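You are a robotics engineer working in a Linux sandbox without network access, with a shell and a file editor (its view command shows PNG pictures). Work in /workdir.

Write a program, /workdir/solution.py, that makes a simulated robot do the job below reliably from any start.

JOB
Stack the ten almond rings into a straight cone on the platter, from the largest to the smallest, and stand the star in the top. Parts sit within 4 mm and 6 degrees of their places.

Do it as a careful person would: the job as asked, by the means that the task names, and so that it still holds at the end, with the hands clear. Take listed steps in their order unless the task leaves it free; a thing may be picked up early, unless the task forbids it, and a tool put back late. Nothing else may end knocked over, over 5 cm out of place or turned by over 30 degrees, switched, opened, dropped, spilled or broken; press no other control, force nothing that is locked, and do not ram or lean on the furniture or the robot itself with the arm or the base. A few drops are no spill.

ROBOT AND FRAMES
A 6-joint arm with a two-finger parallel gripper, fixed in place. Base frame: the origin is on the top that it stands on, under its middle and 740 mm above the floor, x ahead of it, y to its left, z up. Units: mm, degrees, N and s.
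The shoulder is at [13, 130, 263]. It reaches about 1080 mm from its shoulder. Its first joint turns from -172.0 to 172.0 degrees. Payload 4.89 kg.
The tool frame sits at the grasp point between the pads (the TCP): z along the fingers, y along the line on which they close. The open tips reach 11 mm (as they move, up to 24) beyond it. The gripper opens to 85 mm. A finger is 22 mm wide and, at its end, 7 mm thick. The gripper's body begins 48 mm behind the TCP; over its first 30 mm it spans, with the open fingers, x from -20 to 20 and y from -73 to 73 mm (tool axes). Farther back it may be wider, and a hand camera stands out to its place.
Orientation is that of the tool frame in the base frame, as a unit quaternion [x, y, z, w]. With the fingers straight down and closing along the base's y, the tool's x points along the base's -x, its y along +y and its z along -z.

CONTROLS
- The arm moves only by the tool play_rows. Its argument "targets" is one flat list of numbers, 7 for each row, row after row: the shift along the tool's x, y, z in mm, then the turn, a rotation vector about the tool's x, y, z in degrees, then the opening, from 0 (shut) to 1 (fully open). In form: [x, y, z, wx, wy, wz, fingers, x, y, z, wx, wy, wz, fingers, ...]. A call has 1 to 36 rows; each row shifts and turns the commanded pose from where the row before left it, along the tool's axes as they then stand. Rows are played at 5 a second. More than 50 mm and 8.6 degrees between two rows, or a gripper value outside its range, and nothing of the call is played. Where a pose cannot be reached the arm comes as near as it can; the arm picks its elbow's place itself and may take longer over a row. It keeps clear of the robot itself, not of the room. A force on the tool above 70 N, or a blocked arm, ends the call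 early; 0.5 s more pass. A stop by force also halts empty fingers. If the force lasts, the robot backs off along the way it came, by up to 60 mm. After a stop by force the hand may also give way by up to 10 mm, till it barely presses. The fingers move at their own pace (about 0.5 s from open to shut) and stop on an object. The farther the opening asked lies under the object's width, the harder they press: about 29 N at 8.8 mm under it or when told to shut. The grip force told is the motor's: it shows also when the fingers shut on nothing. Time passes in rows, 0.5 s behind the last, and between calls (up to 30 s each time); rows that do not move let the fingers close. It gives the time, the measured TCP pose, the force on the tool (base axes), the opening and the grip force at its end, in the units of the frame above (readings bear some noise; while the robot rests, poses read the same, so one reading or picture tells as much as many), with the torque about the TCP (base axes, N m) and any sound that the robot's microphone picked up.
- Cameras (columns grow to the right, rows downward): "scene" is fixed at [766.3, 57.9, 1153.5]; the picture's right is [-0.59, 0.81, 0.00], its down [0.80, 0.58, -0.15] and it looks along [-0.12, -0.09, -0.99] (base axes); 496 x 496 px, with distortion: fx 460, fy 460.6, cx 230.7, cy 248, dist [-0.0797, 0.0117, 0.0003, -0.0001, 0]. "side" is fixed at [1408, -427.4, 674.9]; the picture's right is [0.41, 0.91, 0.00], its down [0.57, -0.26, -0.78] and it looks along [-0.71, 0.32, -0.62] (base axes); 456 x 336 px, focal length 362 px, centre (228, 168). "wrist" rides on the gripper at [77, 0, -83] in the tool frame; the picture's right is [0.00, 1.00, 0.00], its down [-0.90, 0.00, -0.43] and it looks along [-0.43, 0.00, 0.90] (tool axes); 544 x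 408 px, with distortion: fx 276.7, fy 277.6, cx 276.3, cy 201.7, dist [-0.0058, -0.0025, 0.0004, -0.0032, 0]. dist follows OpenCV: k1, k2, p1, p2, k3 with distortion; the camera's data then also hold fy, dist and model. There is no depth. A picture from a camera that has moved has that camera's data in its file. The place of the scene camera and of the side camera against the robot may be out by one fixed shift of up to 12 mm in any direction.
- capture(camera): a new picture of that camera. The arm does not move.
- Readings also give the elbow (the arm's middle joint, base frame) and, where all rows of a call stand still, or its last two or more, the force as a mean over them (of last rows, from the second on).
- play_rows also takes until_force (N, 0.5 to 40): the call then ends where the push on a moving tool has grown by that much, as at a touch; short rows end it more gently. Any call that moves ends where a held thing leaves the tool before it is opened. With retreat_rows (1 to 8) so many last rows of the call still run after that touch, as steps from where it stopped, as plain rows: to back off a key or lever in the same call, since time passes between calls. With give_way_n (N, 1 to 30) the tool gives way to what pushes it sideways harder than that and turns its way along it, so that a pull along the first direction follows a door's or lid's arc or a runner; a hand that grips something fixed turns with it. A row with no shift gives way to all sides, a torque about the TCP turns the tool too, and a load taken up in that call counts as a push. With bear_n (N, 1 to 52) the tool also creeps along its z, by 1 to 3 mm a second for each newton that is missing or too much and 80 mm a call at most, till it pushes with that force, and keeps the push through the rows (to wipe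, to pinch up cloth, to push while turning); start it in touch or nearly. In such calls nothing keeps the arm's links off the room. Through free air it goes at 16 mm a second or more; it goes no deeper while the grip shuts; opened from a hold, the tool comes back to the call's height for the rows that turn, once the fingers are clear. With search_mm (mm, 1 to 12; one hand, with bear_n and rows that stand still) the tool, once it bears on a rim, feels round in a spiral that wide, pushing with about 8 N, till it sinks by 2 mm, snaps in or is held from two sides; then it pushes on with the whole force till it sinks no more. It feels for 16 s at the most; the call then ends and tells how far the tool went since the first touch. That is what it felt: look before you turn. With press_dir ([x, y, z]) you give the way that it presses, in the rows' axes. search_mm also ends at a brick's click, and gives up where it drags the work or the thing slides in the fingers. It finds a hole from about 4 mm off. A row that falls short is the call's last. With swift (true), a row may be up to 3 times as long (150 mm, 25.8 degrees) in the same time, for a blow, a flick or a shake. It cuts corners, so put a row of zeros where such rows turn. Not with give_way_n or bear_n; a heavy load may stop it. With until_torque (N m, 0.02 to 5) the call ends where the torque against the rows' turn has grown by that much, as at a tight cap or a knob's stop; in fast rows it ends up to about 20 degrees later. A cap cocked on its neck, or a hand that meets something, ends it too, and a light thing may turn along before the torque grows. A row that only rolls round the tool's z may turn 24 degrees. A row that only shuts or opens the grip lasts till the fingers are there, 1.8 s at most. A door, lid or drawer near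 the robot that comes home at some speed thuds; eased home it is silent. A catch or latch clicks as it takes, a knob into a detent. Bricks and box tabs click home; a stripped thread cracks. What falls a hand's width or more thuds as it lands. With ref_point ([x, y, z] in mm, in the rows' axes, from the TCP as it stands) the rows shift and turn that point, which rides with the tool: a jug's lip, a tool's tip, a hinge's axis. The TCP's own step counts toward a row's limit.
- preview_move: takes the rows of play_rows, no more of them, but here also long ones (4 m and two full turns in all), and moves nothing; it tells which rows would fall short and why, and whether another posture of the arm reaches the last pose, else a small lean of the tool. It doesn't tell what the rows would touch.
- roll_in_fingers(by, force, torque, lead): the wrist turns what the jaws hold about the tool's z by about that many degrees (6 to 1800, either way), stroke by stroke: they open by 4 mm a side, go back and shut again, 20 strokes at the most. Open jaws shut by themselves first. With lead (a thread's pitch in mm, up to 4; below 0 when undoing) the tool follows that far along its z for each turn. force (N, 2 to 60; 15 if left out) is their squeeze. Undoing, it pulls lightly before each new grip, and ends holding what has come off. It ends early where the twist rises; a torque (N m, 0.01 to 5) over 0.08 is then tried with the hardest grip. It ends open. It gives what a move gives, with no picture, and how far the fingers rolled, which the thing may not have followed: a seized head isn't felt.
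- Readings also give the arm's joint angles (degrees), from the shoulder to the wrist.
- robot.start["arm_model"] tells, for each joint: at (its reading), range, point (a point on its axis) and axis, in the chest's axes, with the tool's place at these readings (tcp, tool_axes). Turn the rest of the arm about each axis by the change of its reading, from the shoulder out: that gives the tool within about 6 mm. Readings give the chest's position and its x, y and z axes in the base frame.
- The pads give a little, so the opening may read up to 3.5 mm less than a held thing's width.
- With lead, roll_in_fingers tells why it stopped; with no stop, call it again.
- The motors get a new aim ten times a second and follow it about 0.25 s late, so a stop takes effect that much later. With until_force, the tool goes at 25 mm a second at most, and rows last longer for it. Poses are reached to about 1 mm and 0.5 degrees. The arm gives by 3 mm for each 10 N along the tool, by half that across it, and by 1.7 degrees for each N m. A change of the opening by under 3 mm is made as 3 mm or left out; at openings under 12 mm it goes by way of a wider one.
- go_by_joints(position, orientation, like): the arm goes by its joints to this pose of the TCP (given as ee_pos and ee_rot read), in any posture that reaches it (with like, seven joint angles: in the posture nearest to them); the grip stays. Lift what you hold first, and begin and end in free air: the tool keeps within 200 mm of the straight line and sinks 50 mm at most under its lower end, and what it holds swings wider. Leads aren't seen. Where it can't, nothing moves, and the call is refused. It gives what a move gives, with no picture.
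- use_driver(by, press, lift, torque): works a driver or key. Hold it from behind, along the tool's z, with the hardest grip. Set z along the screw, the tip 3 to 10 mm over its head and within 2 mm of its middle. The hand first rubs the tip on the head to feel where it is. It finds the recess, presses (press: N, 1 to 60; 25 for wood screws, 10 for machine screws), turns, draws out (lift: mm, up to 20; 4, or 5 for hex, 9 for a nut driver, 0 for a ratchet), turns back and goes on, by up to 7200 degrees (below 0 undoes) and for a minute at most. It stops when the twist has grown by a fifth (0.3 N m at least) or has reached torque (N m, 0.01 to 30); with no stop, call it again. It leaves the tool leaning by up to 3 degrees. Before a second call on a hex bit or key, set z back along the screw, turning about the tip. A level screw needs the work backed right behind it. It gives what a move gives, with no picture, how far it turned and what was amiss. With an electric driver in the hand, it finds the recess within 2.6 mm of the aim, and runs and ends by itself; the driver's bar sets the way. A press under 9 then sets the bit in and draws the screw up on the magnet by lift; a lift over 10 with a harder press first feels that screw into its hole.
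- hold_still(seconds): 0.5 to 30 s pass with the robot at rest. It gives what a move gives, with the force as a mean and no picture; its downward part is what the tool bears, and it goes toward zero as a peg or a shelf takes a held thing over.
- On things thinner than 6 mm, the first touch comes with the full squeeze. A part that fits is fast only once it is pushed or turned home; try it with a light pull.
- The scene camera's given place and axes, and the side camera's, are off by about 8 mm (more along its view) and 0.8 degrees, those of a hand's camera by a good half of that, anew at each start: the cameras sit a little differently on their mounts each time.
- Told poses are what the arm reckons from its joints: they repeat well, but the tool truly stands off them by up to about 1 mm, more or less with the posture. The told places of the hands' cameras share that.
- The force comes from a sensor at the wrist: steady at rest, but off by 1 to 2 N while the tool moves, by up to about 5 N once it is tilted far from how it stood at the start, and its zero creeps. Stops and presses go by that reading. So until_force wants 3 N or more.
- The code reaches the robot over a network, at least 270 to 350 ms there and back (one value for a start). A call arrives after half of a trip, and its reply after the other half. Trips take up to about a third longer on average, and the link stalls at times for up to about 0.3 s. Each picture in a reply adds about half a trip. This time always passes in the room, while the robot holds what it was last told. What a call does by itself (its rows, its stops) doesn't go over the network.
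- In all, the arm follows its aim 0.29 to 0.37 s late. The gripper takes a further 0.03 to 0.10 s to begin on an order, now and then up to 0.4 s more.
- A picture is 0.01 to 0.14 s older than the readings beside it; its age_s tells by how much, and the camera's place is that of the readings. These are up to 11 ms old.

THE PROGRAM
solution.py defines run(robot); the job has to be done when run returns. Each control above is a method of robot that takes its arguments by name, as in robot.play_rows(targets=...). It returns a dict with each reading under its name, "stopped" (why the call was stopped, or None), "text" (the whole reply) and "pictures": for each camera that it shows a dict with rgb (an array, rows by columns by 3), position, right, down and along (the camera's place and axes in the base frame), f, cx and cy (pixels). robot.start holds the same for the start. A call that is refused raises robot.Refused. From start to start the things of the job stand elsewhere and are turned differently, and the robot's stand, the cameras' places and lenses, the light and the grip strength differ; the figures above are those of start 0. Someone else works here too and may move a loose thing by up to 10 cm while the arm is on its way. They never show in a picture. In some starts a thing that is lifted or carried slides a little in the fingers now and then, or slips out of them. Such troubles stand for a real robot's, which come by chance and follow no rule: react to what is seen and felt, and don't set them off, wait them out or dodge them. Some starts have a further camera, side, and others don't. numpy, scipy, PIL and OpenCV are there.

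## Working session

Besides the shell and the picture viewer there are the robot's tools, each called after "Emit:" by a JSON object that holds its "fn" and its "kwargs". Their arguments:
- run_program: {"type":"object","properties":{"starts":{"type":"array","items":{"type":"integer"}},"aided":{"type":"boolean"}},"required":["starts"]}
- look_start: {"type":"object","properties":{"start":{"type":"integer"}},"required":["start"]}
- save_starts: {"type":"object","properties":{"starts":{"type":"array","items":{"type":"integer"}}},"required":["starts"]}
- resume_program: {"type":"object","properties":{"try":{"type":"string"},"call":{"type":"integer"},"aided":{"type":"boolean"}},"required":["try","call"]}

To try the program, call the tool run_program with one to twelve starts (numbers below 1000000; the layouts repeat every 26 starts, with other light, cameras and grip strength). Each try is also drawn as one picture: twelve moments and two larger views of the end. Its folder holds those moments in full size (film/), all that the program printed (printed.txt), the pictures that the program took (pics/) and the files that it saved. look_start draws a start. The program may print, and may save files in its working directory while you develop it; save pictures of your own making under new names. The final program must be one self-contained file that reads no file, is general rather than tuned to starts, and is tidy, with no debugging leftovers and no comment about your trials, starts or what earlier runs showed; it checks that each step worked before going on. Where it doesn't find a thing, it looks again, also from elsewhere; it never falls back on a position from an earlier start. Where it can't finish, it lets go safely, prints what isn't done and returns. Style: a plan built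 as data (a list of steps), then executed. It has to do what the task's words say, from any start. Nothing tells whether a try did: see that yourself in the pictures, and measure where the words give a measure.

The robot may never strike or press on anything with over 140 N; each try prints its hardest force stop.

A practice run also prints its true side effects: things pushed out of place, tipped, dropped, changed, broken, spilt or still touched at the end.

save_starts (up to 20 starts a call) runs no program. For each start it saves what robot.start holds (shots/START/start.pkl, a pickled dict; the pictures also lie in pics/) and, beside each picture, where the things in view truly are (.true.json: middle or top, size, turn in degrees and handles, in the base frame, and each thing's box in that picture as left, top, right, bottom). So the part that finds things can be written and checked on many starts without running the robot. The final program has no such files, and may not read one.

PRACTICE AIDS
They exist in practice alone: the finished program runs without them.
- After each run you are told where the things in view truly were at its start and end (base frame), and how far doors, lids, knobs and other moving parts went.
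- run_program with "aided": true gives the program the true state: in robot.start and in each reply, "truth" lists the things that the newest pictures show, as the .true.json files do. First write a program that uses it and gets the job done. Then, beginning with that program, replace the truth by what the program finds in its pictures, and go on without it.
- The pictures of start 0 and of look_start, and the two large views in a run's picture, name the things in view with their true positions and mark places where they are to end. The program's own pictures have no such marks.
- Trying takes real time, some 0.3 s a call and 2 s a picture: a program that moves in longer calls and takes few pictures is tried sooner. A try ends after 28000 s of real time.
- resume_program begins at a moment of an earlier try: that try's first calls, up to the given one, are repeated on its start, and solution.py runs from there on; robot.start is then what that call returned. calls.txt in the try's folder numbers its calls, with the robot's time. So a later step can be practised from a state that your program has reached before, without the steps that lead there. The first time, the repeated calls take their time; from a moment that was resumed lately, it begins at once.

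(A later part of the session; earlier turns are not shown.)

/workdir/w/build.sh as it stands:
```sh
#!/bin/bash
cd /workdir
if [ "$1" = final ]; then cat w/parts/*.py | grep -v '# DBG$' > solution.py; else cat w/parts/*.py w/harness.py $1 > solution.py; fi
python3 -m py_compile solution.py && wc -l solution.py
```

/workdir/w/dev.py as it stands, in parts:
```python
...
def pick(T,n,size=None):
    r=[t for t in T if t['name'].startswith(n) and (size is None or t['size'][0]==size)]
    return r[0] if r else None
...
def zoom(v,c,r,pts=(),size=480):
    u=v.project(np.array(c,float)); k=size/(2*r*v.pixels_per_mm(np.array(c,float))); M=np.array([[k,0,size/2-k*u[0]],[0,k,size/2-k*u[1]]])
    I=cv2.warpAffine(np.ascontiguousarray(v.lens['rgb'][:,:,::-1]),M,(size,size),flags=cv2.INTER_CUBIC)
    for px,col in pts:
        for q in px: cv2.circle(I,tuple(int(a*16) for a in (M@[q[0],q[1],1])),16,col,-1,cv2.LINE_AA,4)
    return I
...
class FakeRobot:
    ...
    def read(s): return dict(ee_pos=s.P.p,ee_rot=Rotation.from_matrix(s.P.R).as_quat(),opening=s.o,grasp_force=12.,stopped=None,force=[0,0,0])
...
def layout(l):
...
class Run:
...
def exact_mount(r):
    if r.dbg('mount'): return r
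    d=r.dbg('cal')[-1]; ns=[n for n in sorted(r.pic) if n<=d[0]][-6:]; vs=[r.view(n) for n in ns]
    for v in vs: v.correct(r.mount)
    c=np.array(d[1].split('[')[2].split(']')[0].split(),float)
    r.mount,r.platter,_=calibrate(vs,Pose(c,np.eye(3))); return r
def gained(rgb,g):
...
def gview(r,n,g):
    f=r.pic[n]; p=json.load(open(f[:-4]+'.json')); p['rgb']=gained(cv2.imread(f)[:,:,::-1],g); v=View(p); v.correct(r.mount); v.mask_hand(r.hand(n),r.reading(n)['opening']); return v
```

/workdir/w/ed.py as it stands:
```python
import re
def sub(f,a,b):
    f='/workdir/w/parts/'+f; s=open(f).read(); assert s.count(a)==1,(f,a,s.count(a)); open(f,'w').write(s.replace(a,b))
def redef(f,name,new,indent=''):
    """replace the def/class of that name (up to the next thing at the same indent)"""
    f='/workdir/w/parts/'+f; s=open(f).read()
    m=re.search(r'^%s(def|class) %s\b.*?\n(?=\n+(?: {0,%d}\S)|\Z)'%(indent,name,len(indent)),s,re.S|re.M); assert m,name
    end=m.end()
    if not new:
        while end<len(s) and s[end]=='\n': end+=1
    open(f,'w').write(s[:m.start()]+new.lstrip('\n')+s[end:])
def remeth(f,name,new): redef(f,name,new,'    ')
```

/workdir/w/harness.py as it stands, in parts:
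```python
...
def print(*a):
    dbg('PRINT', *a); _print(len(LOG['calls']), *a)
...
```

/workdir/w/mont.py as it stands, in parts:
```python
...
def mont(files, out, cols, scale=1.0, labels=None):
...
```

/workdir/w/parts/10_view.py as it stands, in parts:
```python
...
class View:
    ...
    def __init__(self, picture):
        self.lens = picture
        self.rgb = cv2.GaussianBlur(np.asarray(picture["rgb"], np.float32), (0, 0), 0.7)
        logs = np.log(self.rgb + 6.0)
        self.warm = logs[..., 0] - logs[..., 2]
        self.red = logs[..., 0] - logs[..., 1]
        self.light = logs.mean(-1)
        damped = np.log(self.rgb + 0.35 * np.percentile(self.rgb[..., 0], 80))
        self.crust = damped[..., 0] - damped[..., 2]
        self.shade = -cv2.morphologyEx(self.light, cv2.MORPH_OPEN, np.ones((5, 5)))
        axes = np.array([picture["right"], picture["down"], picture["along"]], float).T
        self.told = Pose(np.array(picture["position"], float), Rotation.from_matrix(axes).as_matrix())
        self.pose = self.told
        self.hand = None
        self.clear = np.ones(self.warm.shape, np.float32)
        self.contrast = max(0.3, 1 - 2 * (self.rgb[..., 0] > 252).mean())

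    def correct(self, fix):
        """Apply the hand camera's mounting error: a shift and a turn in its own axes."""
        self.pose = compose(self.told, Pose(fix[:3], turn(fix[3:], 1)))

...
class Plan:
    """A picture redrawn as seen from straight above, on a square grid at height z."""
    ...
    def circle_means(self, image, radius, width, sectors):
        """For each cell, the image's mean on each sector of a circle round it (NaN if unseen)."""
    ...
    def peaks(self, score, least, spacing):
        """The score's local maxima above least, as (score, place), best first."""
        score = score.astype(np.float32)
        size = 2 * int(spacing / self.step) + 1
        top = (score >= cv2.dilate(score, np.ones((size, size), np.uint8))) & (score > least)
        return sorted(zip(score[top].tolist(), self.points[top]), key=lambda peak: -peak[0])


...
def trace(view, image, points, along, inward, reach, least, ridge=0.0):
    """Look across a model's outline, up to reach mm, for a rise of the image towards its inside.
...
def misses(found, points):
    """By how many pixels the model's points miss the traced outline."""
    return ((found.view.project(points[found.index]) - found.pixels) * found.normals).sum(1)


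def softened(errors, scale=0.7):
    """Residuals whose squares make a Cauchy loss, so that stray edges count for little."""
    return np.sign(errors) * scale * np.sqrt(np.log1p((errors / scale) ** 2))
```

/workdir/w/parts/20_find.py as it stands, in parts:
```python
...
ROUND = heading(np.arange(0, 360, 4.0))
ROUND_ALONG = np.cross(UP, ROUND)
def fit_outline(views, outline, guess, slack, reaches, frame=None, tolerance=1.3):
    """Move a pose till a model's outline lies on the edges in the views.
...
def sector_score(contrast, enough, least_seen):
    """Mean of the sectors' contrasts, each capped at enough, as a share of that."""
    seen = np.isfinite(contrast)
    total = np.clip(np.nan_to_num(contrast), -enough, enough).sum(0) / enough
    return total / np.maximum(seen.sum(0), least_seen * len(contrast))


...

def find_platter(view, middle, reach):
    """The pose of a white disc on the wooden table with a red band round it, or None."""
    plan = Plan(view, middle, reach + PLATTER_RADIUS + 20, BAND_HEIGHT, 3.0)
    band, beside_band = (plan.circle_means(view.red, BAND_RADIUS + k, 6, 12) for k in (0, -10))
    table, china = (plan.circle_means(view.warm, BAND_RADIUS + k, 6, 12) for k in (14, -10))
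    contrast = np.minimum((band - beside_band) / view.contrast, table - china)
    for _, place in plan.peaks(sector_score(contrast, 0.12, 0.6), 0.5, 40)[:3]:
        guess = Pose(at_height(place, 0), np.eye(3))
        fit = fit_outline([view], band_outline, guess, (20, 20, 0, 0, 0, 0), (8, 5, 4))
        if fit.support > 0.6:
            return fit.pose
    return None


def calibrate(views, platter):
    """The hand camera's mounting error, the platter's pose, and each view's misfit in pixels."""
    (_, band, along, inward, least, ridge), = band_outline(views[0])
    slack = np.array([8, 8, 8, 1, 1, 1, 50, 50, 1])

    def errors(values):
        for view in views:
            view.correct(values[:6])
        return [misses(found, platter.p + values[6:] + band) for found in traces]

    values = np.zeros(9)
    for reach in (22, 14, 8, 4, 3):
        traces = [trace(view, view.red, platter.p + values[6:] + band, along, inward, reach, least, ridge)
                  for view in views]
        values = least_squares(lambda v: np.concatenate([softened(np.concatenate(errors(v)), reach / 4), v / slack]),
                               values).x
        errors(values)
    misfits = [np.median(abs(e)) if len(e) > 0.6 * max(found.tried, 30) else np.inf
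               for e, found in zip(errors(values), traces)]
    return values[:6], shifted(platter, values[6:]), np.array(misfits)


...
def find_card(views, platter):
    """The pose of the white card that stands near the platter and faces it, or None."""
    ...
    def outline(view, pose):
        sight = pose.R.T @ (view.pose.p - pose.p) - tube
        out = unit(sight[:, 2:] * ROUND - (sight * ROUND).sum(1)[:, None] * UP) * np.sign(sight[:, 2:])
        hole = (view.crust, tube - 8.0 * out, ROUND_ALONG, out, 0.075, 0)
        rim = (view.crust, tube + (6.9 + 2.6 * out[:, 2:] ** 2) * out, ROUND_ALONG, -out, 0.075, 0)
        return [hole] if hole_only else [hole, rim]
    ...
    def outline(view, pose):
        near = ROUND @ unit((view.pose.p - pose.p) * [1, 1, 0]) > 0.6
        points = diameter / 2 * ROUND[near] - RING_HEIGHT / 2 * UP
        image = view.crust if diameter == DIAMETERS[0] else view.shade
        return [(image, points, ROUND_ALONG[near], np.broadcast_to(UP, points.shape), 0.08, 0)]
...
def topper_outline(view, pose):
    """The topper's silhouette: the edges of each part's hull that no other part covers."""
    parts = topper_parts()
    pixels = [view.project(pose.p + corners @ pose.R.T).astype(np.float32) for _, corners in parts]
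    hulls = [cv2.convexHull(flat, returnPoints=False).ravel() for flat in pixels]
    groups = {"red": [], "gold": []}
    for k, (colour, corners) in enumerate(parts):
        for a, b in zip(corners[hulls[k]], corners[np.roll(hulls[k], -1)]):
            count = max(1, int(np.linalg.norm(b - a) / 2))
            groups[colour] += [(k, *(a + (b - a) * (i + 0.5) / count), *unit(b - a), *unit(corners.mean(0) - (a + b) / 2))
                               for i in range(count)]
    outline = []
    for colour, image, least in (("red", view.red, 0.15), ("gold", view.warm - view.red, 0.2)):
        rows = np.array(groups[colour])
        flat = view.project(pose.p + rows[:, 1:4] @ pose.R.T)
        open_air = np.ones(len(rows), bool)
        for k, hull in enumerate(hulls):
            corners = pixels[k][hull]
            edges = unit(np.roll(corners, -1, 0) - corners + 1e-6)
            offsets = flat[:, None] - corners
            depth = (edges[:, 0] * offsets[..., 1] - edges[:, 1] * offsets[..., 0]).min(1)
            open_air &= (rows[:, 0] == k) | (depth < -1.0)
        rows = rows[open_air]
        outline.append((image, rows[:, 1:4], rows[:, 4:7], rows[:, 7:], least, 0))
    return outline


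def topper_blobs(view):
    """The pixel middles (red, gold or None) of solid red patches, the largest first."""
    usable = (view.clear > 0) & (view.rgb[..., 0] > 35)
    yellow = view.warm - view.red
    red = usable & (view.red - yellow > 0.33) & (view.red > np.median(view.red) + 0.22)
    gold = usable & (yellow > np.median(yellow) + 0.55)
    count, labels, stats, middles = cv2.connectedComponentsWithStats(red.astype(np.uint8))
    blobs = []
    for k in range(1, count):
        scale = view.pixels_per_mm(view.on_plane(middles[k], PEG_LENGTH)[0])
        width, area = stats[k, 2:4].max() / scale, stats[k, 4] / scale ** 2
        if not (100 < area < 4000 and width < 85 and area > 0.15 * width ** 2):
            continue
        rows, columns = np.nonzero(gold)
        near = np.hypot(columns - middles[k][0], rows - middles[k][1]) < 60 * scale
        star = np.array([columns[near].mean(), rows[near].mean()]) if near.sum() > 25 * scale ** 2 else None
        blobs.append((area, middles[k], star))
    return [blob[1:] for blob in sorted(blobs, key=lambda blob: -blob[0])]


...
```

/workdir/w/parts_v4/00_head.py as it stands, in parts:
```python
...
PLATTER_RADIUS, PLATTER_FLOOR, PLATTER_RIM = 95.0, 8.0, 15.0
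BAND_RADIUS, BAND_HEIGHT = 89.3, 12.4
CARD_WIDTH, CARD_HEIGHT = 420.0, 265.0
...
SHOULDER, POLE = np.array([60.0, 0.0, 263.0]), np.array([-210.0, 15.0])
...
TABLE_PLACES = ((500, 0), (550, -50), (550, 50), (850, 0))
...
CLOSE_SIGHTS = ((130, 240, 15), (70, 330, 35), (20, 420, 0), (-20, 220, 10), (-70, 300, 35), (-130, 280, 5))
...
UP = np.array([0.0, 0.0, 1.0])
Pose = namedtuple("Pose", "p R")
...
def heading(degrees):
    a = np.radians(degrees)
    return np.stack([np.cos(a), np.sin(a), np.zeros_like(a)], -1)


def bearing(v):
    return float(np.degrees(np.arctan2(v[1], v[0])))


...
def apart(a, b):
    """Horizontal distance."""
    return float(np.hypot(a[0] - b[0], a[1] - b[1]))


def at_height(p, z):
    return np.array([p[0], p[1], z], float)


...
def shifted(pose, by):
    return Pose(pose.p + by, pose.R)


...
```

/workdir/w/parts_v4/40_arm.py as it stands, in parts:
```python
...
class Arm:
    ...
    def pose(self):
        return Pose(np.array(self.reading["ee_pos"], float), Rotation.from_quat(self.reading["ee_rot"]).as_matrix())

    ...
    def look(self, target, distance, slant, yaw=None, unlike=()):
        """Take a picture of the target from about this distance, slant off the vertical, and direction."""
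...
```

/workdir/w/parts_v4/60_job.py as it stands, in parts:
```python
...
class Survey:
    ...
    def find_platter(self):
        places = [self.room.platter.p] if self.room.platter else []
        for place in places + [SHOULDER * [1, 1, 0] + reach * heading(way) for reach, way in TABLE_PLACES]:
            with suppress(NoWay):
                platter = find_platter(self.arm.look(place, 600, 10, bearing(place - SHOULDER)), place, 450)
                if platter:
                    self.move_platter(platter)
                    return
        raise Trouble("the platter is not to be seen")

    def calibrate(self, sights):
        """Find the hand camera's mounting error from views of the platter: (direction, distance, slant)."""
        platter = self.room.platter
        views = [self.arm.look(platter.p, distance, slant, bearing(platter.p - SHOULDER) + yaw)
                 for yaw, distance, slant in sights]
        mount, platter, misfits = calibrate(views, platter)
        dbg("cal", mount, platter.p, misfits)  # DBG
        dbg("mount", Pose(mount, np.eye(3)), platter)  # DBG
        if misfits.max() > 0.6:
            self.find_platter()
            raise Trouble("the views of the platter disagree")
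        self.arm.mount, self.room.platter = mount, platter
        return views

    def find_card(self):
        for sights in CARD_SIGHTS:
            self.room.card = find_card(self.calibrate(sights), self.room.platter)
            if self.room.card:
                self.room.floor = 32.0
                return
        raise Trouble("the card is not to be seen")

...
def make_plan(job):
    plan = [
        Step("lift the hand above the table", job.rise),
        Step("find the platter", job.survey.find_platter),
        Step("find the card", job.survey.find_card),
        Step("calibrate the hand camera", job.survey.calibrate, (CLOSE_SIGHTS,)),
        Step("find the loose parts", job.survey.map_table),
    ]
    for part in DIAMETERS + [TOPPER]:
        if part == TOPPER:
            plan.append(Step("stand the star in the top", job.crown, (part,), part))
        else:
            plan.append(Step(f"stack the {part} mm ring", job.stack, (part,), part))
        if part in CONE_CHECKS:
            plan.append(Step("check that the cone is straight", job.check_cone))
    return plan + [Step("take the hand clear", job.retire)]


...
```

```bash
cd /workdir/w && cat > e.py <<'E'
exec(open('ed.py').read())
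sub('10_view.py','''        self.light = logs.mean(-1)
''','''        self.yellow = logs[..., 1] - logs[..., 2]
        self.light = logs.mean(-1)
''')
sub('20_find.py','view.warm - view.red, 0.2)','view.yellow, 0.2)')
sub('20_find.py','''    yellow = view.warm - view.red
    red = usable & (view.red - yellow > 0.33) & (view.red > np.median(view.red) + 0.22)
    gold = usable & (yellow > np.median(yellow) + 0.55)
''','''    red = usable & (view.red - view.yellow > 0.33) & (view.red > np.median(view.red) + 0.22)
    gold = usable & (view.yellow > np.median(view.yellow) + 0.55)
''')
redef('20_find.py','find_platter','''
def rim_outline(view, _pose=None):
    """The platter's edge against the wood: less exact than the band, but plain from afar in any light."""
    return [(-view.yellow, PLATTER_RADIUS * ROUND + BAND_HEIGHT * UP, ROUND_ALONG, -ROUND, 0.05, 0)]


def find_platter(view, middle, reach):
    """The pose of a white disc of the platter's size, or None."""
    plan = Plan(view, middle, reach + PLATTER_RADIUS + 20, BAND_HEIGHT, 3.0)
    table, china = (plan.circle_means(view.yellow, PLATTER_RADIUS + k, 6, 12) for k in (8, -10))
    for _, place in plan.peaks(sector_score(table - china, 0.12, 0.8), 0.6, 40)[:3]:
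        guess = Pose(at_height(place, 0), np.eye(3))
        fit = fit_outline([view], rim_outline, guess, (20, 20, 0, 0, 0, 0), (10, 7, 5))
        if fit.support > 0.6:
            return fit.pose
    return None
''')
redef('20_find.py','calibrate','''
def calibrate(views, platter, outline):
    """The hand camera's mounting error, the platter's pose, and each view's misfit in pixels."""
    groups = [outline(view)[0] for view in views]
    circle = platter.p + groups[0][1]
    slack = np.array([8, 8, 8, 1, 1, 1, 50, 50, 1])

    def errors(values):
        for view in views:
            view.correct(values[:6])
        return [misses(found, circle + values[6:]) for found in traces]

    values = np.zeros(9)
    for reach in (22, 14, 8, 4, 3):
        traces = [trace(view, image, circle + values[6:], along, inward, reach, least, ridge)
                  for view, (image, _, along, inward, least, ridge) in zip(views, groups)]
        values = least_squares(lambda v: np.concatenate([softened(np.concatenate(errors(v)), reach / 4), v / slack]),
                               values).x
        errors(values)
    misfits = [np.median(abs(e)) if len(e) > 0.6 * max(found.tried, 30) else np.inf
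               for e, found in zip(errors(values), traces)]
    return values[:6], shifted(platter, values[6:]), np.array(misfits)
''')
E
python3 e.py && cat > t44.py <<'E'
exec(open('dev.py').read())
for d in sorted(glob.glob('/workdir/runs/01[78]_*')):
    r=Run(d); s=int(d.split('start')[-1]); T=layout(s%26); pl=np.array(pick(T,'red')['centre']); out=[]
    if s==90: continue
    ns=sorted(r.pic); print(s,'mount',r.mount); m=r.mount; L=pick(T,'lea')
    for g in (0.4,1,3,4.5,6):
        r.mount=np.zeros(6)
        v=gview(r,ns[0],g); P=find_platter(v,np.array([560,0,0.]),450)
        if P is None: print('   ',g,'none'); continue
        vs=[gview(r,n,g) for n in ns[1:6]]
        mo,P2,mis=calibrate(vs,P,rim_outline); C=find_card(vs,P2)
        r.mount=mo
        vs=[gview(r,n,g) for n in ns[6:12]]
        mo3,P3,mis3=calibrate(vs,P2,band_outline)
        print('   ',g,'%.0f'%apart(P.p,pl),'dmount',mo-m,'pl',P2.p-r.platter.p,'mis %.2f'%mis.max(),'card',C and '%.0f %.0f'%(apart(C.p,L['centre']),(bearing(C.R[:,0])-L['yaw']+180)%360-180),'| close %.2f %.2f mis %.2f'%(abs(mo3-m)[:3].max(),abs(mo3-m)[3:].max(),mis3.max()))
r=Run('90'); pl=np.array(pick(layout(12),'red')['centre'])
for n in sorted(r.pic)[:12]:
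    P=find_platter(r.view(n),np.array([560,0,0.]),450); print(n,P and P.p-pl)
E
time python3 t44.py
```

```text
65 mount [ 8.96  3.29  0.13 -0.82  0.43  0.07]
    0.4 18 dmount [-1.1  -3.66  5.94 -0.2   0.08  0.01] pl [-0.22 -0.49  0.22] mis 0.11 card 66 2 | close 0.03 0.00 mis 0.18
    1 18 dmount [-1.11 -3.63  5.99 -0.2   0.08  0.01] pl [-0.22 -0.49  0.22] mis 0.11 card 66 2 | close 0.03 0.00 mis 0.18
    3 18 dmount [-1.07 -3.7   5.92 -0.2   0.08 -0.01] pl [-0.22 -0.46  0.26] mis 0.11 card 66 2 | close 0.06 0.02 mis 0.19
    4.5 18 dmount [-1.48 -3.97  6.58 -0.22  0.12 -0.04] pl [-0.19 -0.42  0.22] mis 0.15 card 66 2 | close 0.10 0.02 mis 0.18
    6 18 dmount [ -3.68  -3.59 -18.5   -0.61   0.39  -0.24] pl [-2.75 -4.67 -0.31] mis 0.54 card 59 2 | close 0.10 0.02 mis 0.17
66 mount [-0.25 -0.91  4.99  0.12  0.28 -0.13]
    0.4 2 dmount [-0.22 -3.59  6.34 -0.19  0.03  0.23] pl [-0.31  0.28  0.34] mis 0.13 card 2 0 | close 0.04 0.00 mis 0.11
    1 2 dmount [-0.14 -3.54  6.39 -0.18  0.02  0.21] pl [-0.3   0.27  0.34] mis 0.14 card 2 0 | close 0.03 0.00 mis 0.11
    3 none
    4.5 none
    6 none
67 mount [-7.08 -0.04 -2.43 -0.41  0.48 -0.06]
    0.4 4 dmount [ 2.31 -2.85  8.31 -0.14 -0.29  0.18] pl [ 0.41 -0.02  0.25] mis 0.21 card 45 6 | close 0.04 0.00 mis 0.09
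    1 4 dmount [ 2.32 -2.91  8.4  -0.14 -0.29  0.18] pl [ 0.42 -0.01  0.25] mis 0.21 card 45 6 | close 0.04 0.00 mis 0.09
    3 4 dmount [ 2.16 -3.23  7.9  -0.17 -0.27  0.12] pl [0.46 0.05 0.23] mis 0.18 card 45 6 | close 0.05 0.01 mis 0.09
    4.5 4 dmount [ 2.16 -4.01  9.3  -0.22 -0.27  0.15] pl [0.52 0.16 0.27] mis 0.21 card 45 6 | close 0.11 0.02 mis 0.10
    6 4 dmount [ 2.07 -4.8  10.23 -0.28 -0.27  0.18] pl [0.54 0.2  0.3 ] mis 0.20 card 46 6 | close 0.08 0.01 mis 0.11
68 mount [ 3.34  1.32  5.27 -0.03  0.45 -0.14]
    0.4 none
    1 none
    3 none
    4.5 none
    6 none
69 mount [-0.23 -2.15  0.6   0.12  0.27  0.47]
    0.4 4 dmount [ 0.59 -2.89 10.68 -0.03 -0.   -0.16] pl [ 0.17 -0.17 -0.54] mis 0.15 card 3 0 | close 0.06 0.00 mis 0.20
    1 none
    3 4 dmount [ 0.19 -3.13 10.41 -0.05  0.05 -0.16] pl [ 0.27  0.05 -0.45] mis 0.18 card 3 0 | close 0.05 0.00 mis 0.20
    4.5 none
    6 none
70 mount [ 1.84 -0.33  0.55 -0.25 -0.64 -0.32]
    0.4 6 dmount [ 1.18 -3.15 11.18  0.01 -0.16  0.36] pl [-0.47  0.34  0.33] mis 0.24 card 28 -3 | close 0.06 0.01 mis 0.24
    1 6 dmount [ 1.24 -3.17 11.26  0.01 -0.17  0.38] pl [-0.45  0.36  0.33] mis 0.22 card 28 -3 | close 0.06 0.01 mis 0.24
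    3 6 dmount [ 1.63 -4.28  9.92 -0.12 -0.2   0.3 ] pl [-0.45  0.34  0.16] mis 0.19 card 28 -3 | close 0.04 0.01 mis 0.27
    4.5 none
    6 none
71 mount [ 3.51 -6.77 -1.26 -0.47  0.12 -0.31]
    0.4 5 dmount [-1.69 -2.14  9.4  -0.03  0.04  0.38] pl [ 0.47 -0.56  1.  ] mis 0.19 card 43 1 | close 0.05 0.00 mis 0.12
    1 5 dmount [-1.66 -2.4   9.45 -0.06  0.04  0.38] pl [ 0.48 -0.54  1.01] mis 0.18 card 43 1 | close 0.05 0.01 mis 0.12
    3 5 dmount [-2.45 -3.43  8.45 -0.18  0.13  0.36] pl [ 0.52 -0.5   0.99] mis 0.19 card 43 1 | close 0.06 0.01 mis 0.12
    4.5 5 dmount [-2.27 -4.21  9.96 -0.22  0.12  0.31] pl [ 0.69 -0.25  1.1 ] mis 0.18 card 44 1 | close 0.07 0.01 mis 0.13
    6 none
73 mount [ 0.18  1.12 -4.67  0.08  0.24 -0.27]
    0.4 3 dmount [ 1.19 -2.6   9.48  0.02 -0.2   0.56] pl [-0.24 -0.06  0.18] mis 0.15 card 2 -1 | close 0.04 0.00 mis 0.18
    1 3 dmount [ 1.08 -2.62  9.57  0.02 -0.19  0.59] pl [-0.24 -0.05  0.17] mis 0.15 card 2 -1 | close 0.05 0.00 mis 0.18
    3 3 dmount [ 0.69 -3.2   8.91 -0.04 -0.15  0.53] pl [-0.14  0.08  0.21] mis 0.15 card 2 -1 | close 0.05 0.01 mis 0.18
    4.5 3 dmount [ 0.78 -4.3  10.87 -0.12 -0.15  0.51] pl [-0.07  0.17  0.28] mis 0.16 card 2 -1 | close 0.12 0.02 mis 0.18
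    6 none
83 mount [ 2.17  3.33 -0.85 -0.67  0.25 -0.3 ]
    0.4 11 dmount [-0.14 -2.09  9.95  0.06 -0.07  0.4 ] pl [-0.   -0.09  0.62] mis 0.15 card 3 -1 | close 0.04 0.00 mis 0.13
    1 11 dmount [-0.17 -2.15  9.98  0.05 -0.07  0.4 ] pl [ 0.   -0.08  0.63] mis 0.14 card 3 -1 | close 0.04 0.00 mis 0.14
    3 10 dmount [ 0.2  -3.34  9.09 -0.08 -0.12  0.45] pl [ 0.1  -0.01  0.49] mis 0.14 card 2 -1 | close 0.10 0.02 mis 0.12
    4.5 10 dmount [-0.39 -4.16 11.11 -0.12 -0.04  0.35] pl [0.19 0.17 0.66] mis 0.17 card 3 -1 | close 0.13 0.02 mis 0.16
    6 11 dmount [-0.62 -4.88 12.96 -0.15 -0.01  0.34] pl [0.16 0.17 0.73] mis 0.21 card 4 -1 | close 0.15 0.05 mis 0.17
94 mount [-3.42  0.45  1.39  0.31 -0.16 -0.09]
    0.4 5 dmount [ 0.2  -3.15  7.23 -0.11 -0.05  0.07] pl [-0.44 -0.31  0.35] mis 0.14 card 35 6 | close 0.04 0.00 mis 0.09
    1 5 dmount [ 0.27 -3.24  7.28 -0.12 -0.06  0.09] pl [-0.44 -0.29  0.35] mis 0.14 card 35 6 | close 0.04 0.00 mis 0.09
    3 5 dmount [ 0.37 -3.91  7.05 -0.19 -0.06  0.07] pl [-0.42 -0.25  0.33] mis 0.13 card 35 6 | close 0.03 0.01 mis 0.08
    4.5 5 dmount [ 0.2  -4.73  7.77 -0.26 -0.04  0.05] pl [-0.36 -0.19  0.34] mis 0.16 card 35 6 | close 0.03 0.01 mis 0.08
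    6 4 dmount [ 0.69 -4.97  8.21 -0.27 -0.1   0.07] pl [-0.34 -0.17  0.32] mis inf card 35 6 | close 0.04 0.02 mis 0.08
95 mount [-1.3   3.47  5.37 -0.27 -0.21  0.2 ]
    0.4 8 dmount [-1.57 -4.83  9.46 -0.28  0.24 -0.35] pl [-0.22 -0.12  0.13] mis 0.15 card 2 0 | close 0.05 0.00 mis 0.13
    1 none
    3 none
    4.5 none
    6 none
3 [-1.23  3.41 -7.  ]
5 [-0.33 -1.41 -7.  ]
7 [-2.1  6.8 -7. ]
9 None
12 [-1.15  3.46 -7.  ]
14 [-0.12 -1.17 -7.  ]
16 [-1.69  6.63 -7.  ]
18 None
21 [-1.25  3.51 -7.  ]
23 [-0.14 -1.54 -7.  ]
25 [-2.17  7.09 -7.  ]
27 None
real	1m13.891s
user	1m10.759s
sys	0m0.757s
```

```bash
cd /workdir/w && cat > t45.py <<'E'
exec(open('dev.py').read())
ims=[]
for s,g in ((68,1),(69,1),(95,1),(66,3),(70,4.5),(65,1)):
    r=Run(str(s)); r.mount=np.zeros(6); pl=at_height(r.platter.p,12.4); view=gview(r,sorted(r.pic)[0],g)
    plan = Plan(view, np.array([560,0,0.]), 450 + PLATTER_RADIUS + 20, BAND_HEIGHT, 3.0)
    table, china = (plan.circle_means(view.yellow, PLATTER_RADIUS + k, 6, 12) for k in (8, -10))
    for sc, place in plan.peaks(sector_score(table - china, 0.12, 0.8), 0.4, 40)[:3]:
        fit = fit_outline([view], rim_outline, Pose(at_height(place, 0), np.eye(3)), (20, 20, 0, 0, 0, 0), (10, 7, 5)); print(s,'%.2f'%sc,place-pl,fit.pose.p-pl,fit[1:])
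    view.lens['rgb']=np.repeat(np.clip(view.yellow*400,0,255).astype(np.uint8)[...,None],3,2)
    ims.append(zoom(view,pl,160))
mont(ims,'o.png',3)
E
python3 t45.py
```

```text
68 1.00 [ -4.98 -10.13   0.  ] [ -5.05  -8.63 -12.4 ] (0.4444444444444444, 1.0)
68 1.00 [ -1.98 -10.13   0.  ] [ -5.04  -8.62 -12.4 ] (0.4444444444444444, 1.0)
68 1.00 [  1.02 -10.13   0.  ] [ -5.04  -8.63 -12.4 ] (0.4444444444444444, 1.0)
69 1.00 [ 5.39 -2.33  0.  ] [  3.51  -3.04 -12.4 ] (0.6, 1.0)
69 0.50 [-156.61 -197.33    0.  ] [-156.59 -203.04  -12.4 ] (0.2111111111111111, 1.0)
69 0.49 [-108.61 -437.33    0.  ] [-117.09 -436.36  -12.4 ] (0.16455696202531644, 0.8777777777777778)
95 1.00 [-7.08  4.13  0.  ] [ -7.8    3.09 -12.4 ] (0.5888888888888889, 1.0)
95 0.48 [-169.08 -190.87    0.  ] [-174.64 -188.22  -12.4 ] (0.15555555555555556, 1.0)
95 0.45 [-124.08 -430.87    0.  ] [-131.62 -428.18  -12.4 ] (0.11764705882352941, 0.9444444444444444)
66 1.00 [ -0.68 -14.62   0.  ] [  1.25  -5.78 -12.4 ] (0.5555555555555556, 1.0)
66 1.00 [  2.32 -14.62   0.  ] [  2.32  -6.34 -12.4 ] (0.5333333333333333, 1.0)
66 1.00 [  5.32 -14.62   0.  ] [  2.74  -5.98 -12.4 ] (0.5444444444444444, 1.0)
70 1.00 [-1.94  1.16  0.  ] [ -2.75   5.44 -12.4 ] (0.5222222222222223, 1.0)
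70 1.00 [1.06 1.16 0.  ] [ -2.75   5.44 -12.4 ] (0.5222222222222223, 1.0)
70 1.00 [-4.94  4.16  0.  ] [ -2.75   5.45 -12.4 ] (0.5222222222222223, 1.0)
65 1.00 [-11.17 -16.73   0.  ] [-11.29 -13.42 -12.4 ] (1.0, 1.0)
65 1.00 [-11.17 -13.73   0.  ] [-11.29 -13.42 -12.4 ] (1.0, 1.0)
65 1.00 [ -8.17 -13.73   0.  ] [-11.29 -13.42 -12.4 ] (1.0, 1.0)
```

View /workdir/w/o.png

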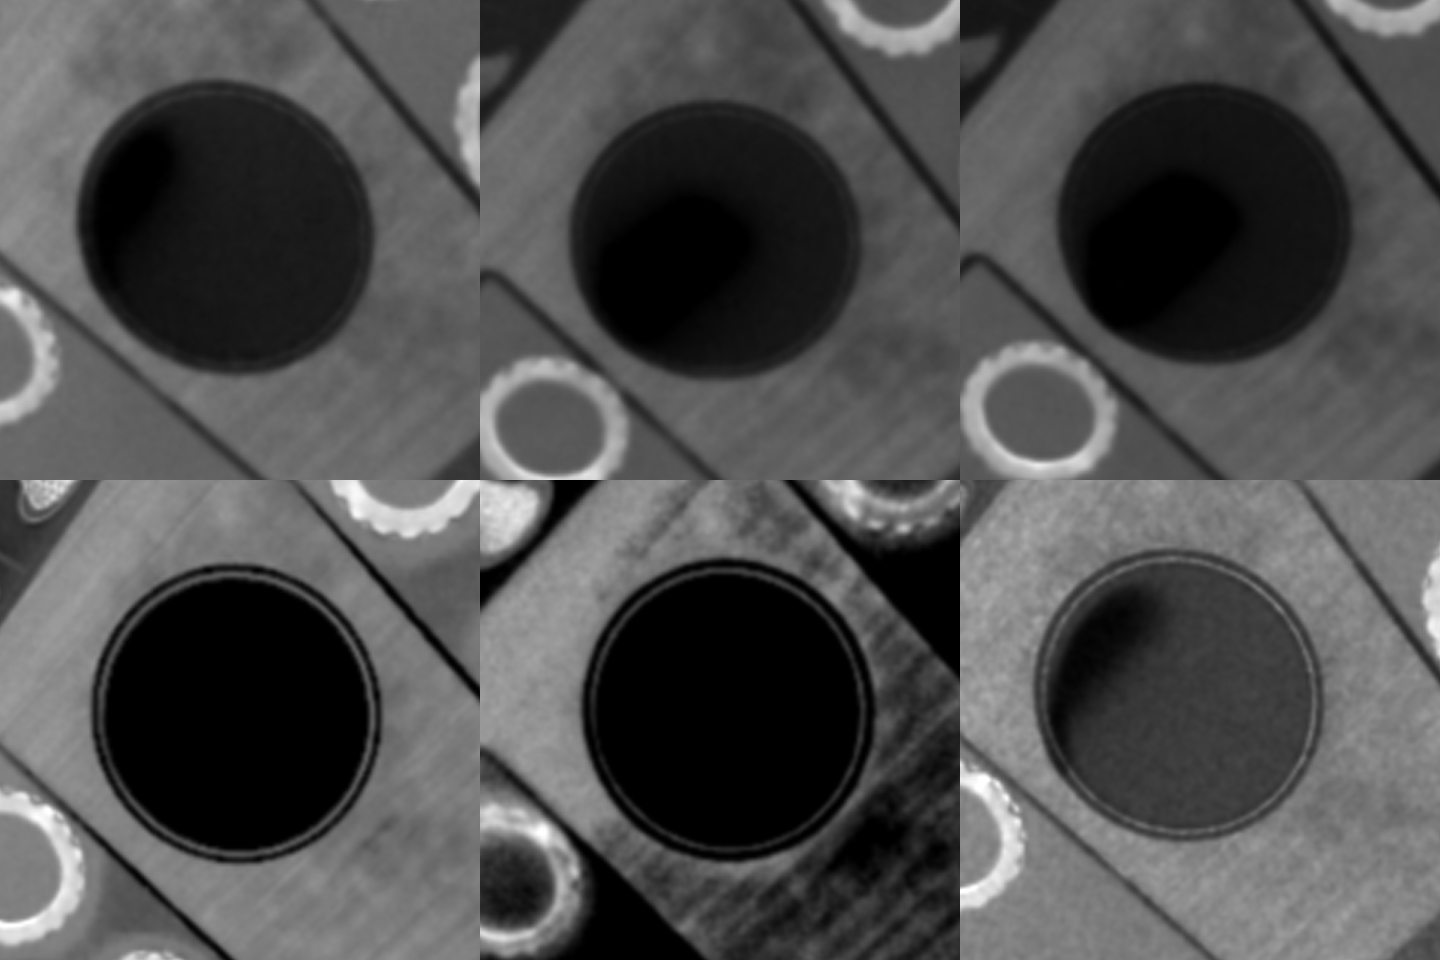

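```bash
cd /workdir/w && cat > e.py <<'E'
exec(open('ed.py').read())
redef('20_find.py','rim_outline','''
def rim_outline(view, _pose=None):
    """The platter's edge against the wood: less exact than the band, but plain from afar in any light."""
    china = -cv2.morphologyEx(view.yellow, cv2.MORPH_OPEN, np.ones((3, 3)))
    return [(china, RIM_RADIUS * ROUND + BAND_HEIGHT * UP, ROUND_ALONG, -ROUND, 0.05, 0)]
''')
redef('20_find.py','find_platter','''
def find_platter(view, middle, reach):
    """The pose of a white disc of the platter's size, or None."""
    plan = Plan(view, middle, reach + PLATTER_RADIUS + 20, BAND_HEIGHT, 3.0)
    table, china = (plan.circle_means(view.yellow, RIM_RADIUS + k, 6, 12) for k in (8, -12))
    for _, place in plan.peaks(sector_score(table - china, 0.15, 0.8), 0.65, 40)[:1]:
        guess = Pose(at_height(place, 0), np.eye(3))
        fit = fit_outline([view], rim_outline, guess, (20, 20, 0, 0, 0, 0), (16, 10, 7), tolerance=2.2)
        if fit.support > 0.6:
            return fit.pose
    return None
''')
sub('00_head.py','BAND_RADIUS, BAND_HEIGHT = 89.3, 12.4','RIM_RADIUS, BAND_RADIUS, BAND_HEIGHT = 93.6, 89.3, 12.4')
sub('60_job.py','''    def calibrate(self, sights):''','''    def calibrate(self, sights, outline):''')
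sub('60_job.py','calibrate(views, platter)','calibrate(views, platter, outline)')
sub('60_job.py','self.calibrate(sights), self','self.calibrate(sights, rim_outline), self')
sub('60_job.py','(CLOSE_SIGHTS,))','(CLOSE_SIGHTS, band_outline))')
E
python3 e.py && sed -i 's/for g in (0.4,1,3,4.5,6)/for g in (1,4.5,6.5)/' t44.py && python3 t44.py | cut -c1-150
```

```text
65 mount [ 8.96  3.29  0.13 -0.82  0.43  0.07]
    1 18 dmount [-0.97 -4.71 12.73 -0.2   0.05  0.02] pl [-0.34 -0.64  0.31] mis 0.14 card 68 2 | close 0.04 0.00 mis 0.17
    4.5 18 dmount [-1.34 -5.01 13.36 -0.22  0.1  -0.05] pl [-0.32 -0.58  0.28] mis 0.15 card 68 2 | close 0.10 0.02 mis 0.18
    6.5 18 dmount [-1.66 -5.21 13.41 -0.23  0.13 -0.  ] pl [-0.37 -0.6   0.31] mis 0.14 card 68 2 | close 0.13 0.03 mis 0.17
66 mount [-0.25 -0.91  4.99  0.12  0.28 -0.13]
    1 2 dmount [-0.02 -4.67 13.37 -0.19  0.01  0.22] pl [-0.28  0.23  0.4 ] mis 0.16 card 6 0 | close 0.04 0.00 mis 0.11
    4.5 2 dmount [ 0.02 -5.16 13.55 -0.24  0.01  0.18] pl [-0.27  0.3   0.43] mis 0.17 card 6 0 | close 0.10 0.02 mis 0.09
    6.5 5 dmount [ 0.39 -6.14 13.86 -0.33 -0.05  0.35] pl [-0.25  0.33  0.46] mis 0.17 card 6 0 | close 0.15 0.02 mis 0.10
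67 mount [-7.08 -0.04 -2.43 -0.41  0.48 -0.06]
    1 5 dmount [ 2.56 -3.89 15.56 -0.13 -0.31  0.18] pl [0.39 0.02 0.3 ] mis 0.21 card 49 6 | close 0.04 0.00 mis 0.09
    4.5 5 dmount [ 2.07 -4.85 16.15 -0.21 -0.25  0.16] pl [0.46 0.15 0.34] mis 0.25 card 49 6 | close 0.11 0.02 mis 0.10
    6.5 none
68 mount [ 3.34  1.32  5.27 -0.03  0.45 -0.14]
    1 none
    4.5 none
    6.5 none
69 mount [-0.23 -2.15  0.6   0.12  0.27  0.47]
    1 3 dmount [ 0.84 -4.13 18.07 -0.05 -0.02 -0.18] pl [ 0.26 -0.22 -0.44] mis 0.17 card 6 -0 | close 0.06 0.00 mis 0.21
    4.5 none
    6.5 none
70 mount [ 1.84 -0.33  0.55 -0.25 -0.64 -0.32]
    1 7 dmount [ 1.01 -4.27 18.44  0.01 -0.15  0.37] pl [-0.46  0.44  0.41] mis 0.25 card 32 -3 | close 0.07 0.01 mis 0.24
    4.5 none
    6.5 none
71 mount [ 3.51 -6.77 -1.26 -0.47  0.12 -0.31]
    1 4 dmount [-1.85 -3.28 16.79 -0.04  0.06  0.36] pl [ 0.53 -0.6   1.1 ] mis 0.22 card 46 1 | close 0.06 0.01 mis 0.12
    4.5 4 dmount [-2.31 -4.96 17.05 -0.2   0.12  0.3 ] pl [ 0.7  -0.34  1.18] mis 0.20 card 47 1 | close 0.07 0.01 mis 0.13
    6.5 8 dmount [-2.6  -6.17 18.68 -0.28  0.17  0.17] pl [ 0.65 -0.39  1.19] mis 0.23 card 47 1 | close 0.14 0.02 mis 0.15
73 mount [ 0.18  1.12 -4.67  0.08  0.24 -0.27]
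    1 2 dmount [ 1.03 -3.73 16.94  0.03 -0.19  0.58] pl [-0.22 -0.07  0.26] mis 0.19 card 4 -1 | close 0.05 0.00 mis 0.18
    4.5 3 dmount [ 0.79 -5.3  17.69 -0.11 -0.15  0.49] pl [-0.13  0.06  0.4 ] mis 0.16 card 4 -0 | close 0.13 0.02 mis 0.18
    6.5 none
83 mount [ 2.17  3.33 -0.85 -0.67  0.25 -0.3 ]
    1 11 dmount [-0.2  -3.26 17.3   0.06 -0.07  0.42] pl [-0.12 -0.12  0.68] mis 0.17 card 6 -1 | close 0.05 0.00 mis 0.14
    4.5 11 dmount [-0.59 -4.81 17.93 -0.08 -0.01  0.29] pl [0.01 0.07 0.75] mis 0.21 card 7 -1 | close 0.14 0.02 mis 0.16
    6.5 12 dmount [-1.12 -5.91 19.61 -0.14  0.05  0.24] pl [-0.02  0.05  0.74] mis 0.23 card 8 -1 | close 0.14 0.06 mis 0.18
94 mount [-3.42  0.45  1.39  0.31 -0.16 -0.09]
    1 4 dmount [ 0.23 -4.3  14.57 -0.12 -0.05  0.07] pl [-0.39 -0.24  0.44] mis 0.16 card 34 6 | close 0.05 0.00 mis 0.09
    4.5 4 dmount [ 0.05 -5.37 14.78 -0.21 -0.02  0.03] pl [-0.34 -0.15  0.44] mis 0.22 card 34 6 | close 0.03 0.01 mis 0.08
    6.5 2 dmount [-0.27 -6.42 15.09 -0.3   0.03 -0.08] pl [-0.38 -0.13  0.34] mis inf card 34 6 | close 0.04 0.02 mis 0.09
95 mount [-1.3   3.47  5.37 -0.27 -0.21  0.2 ]
    1 9 dmount [-1.41 -6.17 16.88 -0.29  0.22 -0.35] pl [-0.31 -0.06  0.22] mis 0.18 card 4 0 | close 0.05 0.00 mis 0.14
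    4.5 none
    6.5 none
3 [-2.01  3.42 -7.  ]
5 [-0.33 -3.15 -7.  ]
7 [-1.65  8.31 -7.  ]
9 None
12 [-2.06  3.45 -7.  ]
14 [-0.  -2.9 -7. ]
16 [-0.92  7.93 -7.  ]
18 None
21 [-2.18  3.5  -7.  ]
23 [-0.05 -3.26 -7.  ]
25 [-1.96  8.54 -7.  ]
27 None
```

```bash
cd /workdir/w && sed -i 's/= 93.6, 89.3, 12.4/= 96.5, 89.3, 12.4/' parts/00_head.py && python3 t44.py | cut -c1-150 | awk 'NR%1==0' | head -36
```

```text
65 mount [ 8.96  3.29  0.13 -0.82  0.43  0.07]
    1 17 dmount [-1.12 -2.38 -2.92 -0.21  0.11 -0.08] pl [-0.06 -0.22  0.09] mis 0.09 card 64 2 | close 0.02 0.00 mis 0.17
    4.5 17 dmount [-1.48 -2.65 -2.28 -0.23  0.16 -0.14] pl [-0.03 -0.16  0.07] mis 0.09 card 64 2 | close 0.10 0.02 mis 0.18
    6.5 17 dmount [-1.79 -2.82 -2.2  -0.23  0.18 -0.09] pl [-0.07 -0.18  0.09] mis 0.12 card 64 2 | close 0.12 0.03 mis 0.17
66 mount [-0.25 -0.91  4.99  0.12  0.28 -0.13]
    1 2 dmount [-0.48 -2.35 -2.17 -0.2   0.06  0.18] pl [-0.31  0.31  0.27] mis 0.11 card 1 0 | close 0.03 0.00 mis 0.11
    4.5 2 dmount [-0.47 -2.79 -1.98 -0.23  0.07  0.12] pl [-0.3   0.38  0.29] mis 0.11 card 1 0 | close 0.10 0.02 mis 0.09
    6.5 2 dmount [-0.   -3.73 -1.69 -0.32  0.    0.28] pl [-0.27  0.4   0.31] mis 0.14 card 1 -0 | close 0.14 0.02 mis 0.10
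67 mount [-7.08 -0.04 -2.43 -0.41  0.48 -0.06]
    1 4 dmount [ 2.32 -1.36 -0.16 -0.12 -0.3   0.18] pl [ 0.46 -0.07  0.18] mis 0.19 card 43 6 | close 0.04 0.00 mis 0.09
    4.5 4 dmount [ 1.94 -2.33  0.48 -0.19 -0.26  0.15] pl [0.54 0.06 0.21] mis 0.16 card 43 6 | close 0.11 0.02 mis 0.10
    6.5 none
68 mount [ 3.34  1.32  5.27 -0.03  0.45 -0.14]
    1 10 dmount [ 0.65 -2.15  1.   -0.18 -0.13  0.42] pl [-0.17  0.11  0.66] mis 0.12 card 42 10 | close 0.04 0.01 mis 0.26
    4.5 none
    6.5 none
69 mount [-0.23 -2.15  0.6   0.12  0.27  0.47]
    1 6 dmount [ 0.45 -1.75  2.6  -0.04  0.03 -0.23] pl [ 0.08 -0.14 -0.67] mis 0.13 card 1 0 | close 0.05 0.00 mis 0.21
    4.5 6 dmount [ 0.11 -4.3   4.37 -0.24  0.06 -0.24] pl [ 0.23  0.09 -0.65] mis 0.19 card 1 0 | close 0.05 0.01 mis 0.23
    6.5 none
70 mount [ 1.84 -0.33  0.55 -0.25 -0.64 -0.32]
    1 6 dmount [ 1.52 -2.02  2.95 -0.   -0.2   0.42] pl [-0.43  0.26  0.24] mis 0.23 card 25 -3 | close 0.06 0.01 mis 0.24
    4.5 6 dmount [ 1.25 -3.36  3.16 -0.12 -0.13  0.17] pl [-0.19  0.57  0.36] mis 0.22 card 27 -2 | close 0.11 0.02 mis 0.22
    6.5 6 dmount [ 1.35 -5.62  5.71 -0.28 -0.15  0.23] pl [-0.25  0.56  0.36] mis 0.22 card 27 -2 | close 0.10 0.05 mis 0.19
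71 mount [ 3.51 -6.77 -1.26 -0.47  0.12 -0.31]
    1 5 dmount [-1.47 -1.16  1.2  -0.05  0.03  0.37] pl [ 0.45 -0.48  0.92] mis 0.15 card 42 1 | close 0.05 0.00 mis 0.12
    4.5 5 dmount [-1.85 -2.7   1.48 -0.19  0.08  0.31] pl [ 0.62 -0.22  0.97] mis 0.16 card 42 1 | close 0.06 0.01 mis 0.13
    6.5 6 dmount [-1.87 -3.97  3.1  -0.27  0.09  0.19] pl [ 0.57 -0.27  1.  ] mis 0.18 card 43 1 | close 0.13 0.02 mis 0.14
73 mount [ 0.18  1.12 -4.67  0.08  0.24 -0.27]
    1 3 dmount [ 1.11 -1.45  1.25  0.01 -0.19  0.57] pl [-0.26 -0.03  0.06] mis 0.12 card 3 -0 | close 0.04 0.00 mis 0.18
    4.5 3 dmount [ 0.91 -3.05  2.04 -0.13 -0.15  0.46] pl [-0.17  0.11  0.17] mis 0.17 card 3 -0 | close 0.12 0.02 mis 0.18
    6.5 none
83 mount [ 2.17  3.33 -0.85 -0.67  0.25 -0.3 ]
    1 10 dmount [-0.21 -0.9   1.64  0.04 -0.06  0.39] pl [ 0.16 -0.03  0.57] mis 0.17 card 2 -1 | close 0.04 0.00 mis 0.14
    4.5 10 dmount [-0.62 -2.48  2.31 -0.09  0.    0.28] pl [0.29 0.17 0.64] mis 0.16 card 1 -1 | close 0.13 0.02 mis 0.16
    6.5 10 dmount [-0.71 -3.5   4.07 -0.14  0.02  0.23] pl [0.27 0.16 0.61] mis 0.21 card 2 -1 | close 0.14 0.06 mis 0.18
```

```bash
cd /workdir/w && cat > e.py <<'E'
exec(open('ed.py').read())
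sub('60_job.py','''        for place in places + [SHOULDER * [1, 1, 0] + reach * heading(way) for reach, way in TABLE_PLACES]:
            with suppress(NoWay):
                platter = find_platter(self.arm.look(place, 600, 10, bearing(place - SHOULDER)), place, 450)
''','''        places += [SHOULDER * [1, 1, 0] + reach * heading(way) for reach, way in TABLE_PLACES]
        for (distance, slant), place in itertools.product(((600, 10), (480, 30)), places):
            with suppress(NoWay):
                platter = find_platter(self.arm.look(place, distance, slant, bearing(place - SHOULDER)), place, 450)
''')
E
python3 e.py && ./build.sh
```

```text
1568 solution.py
```

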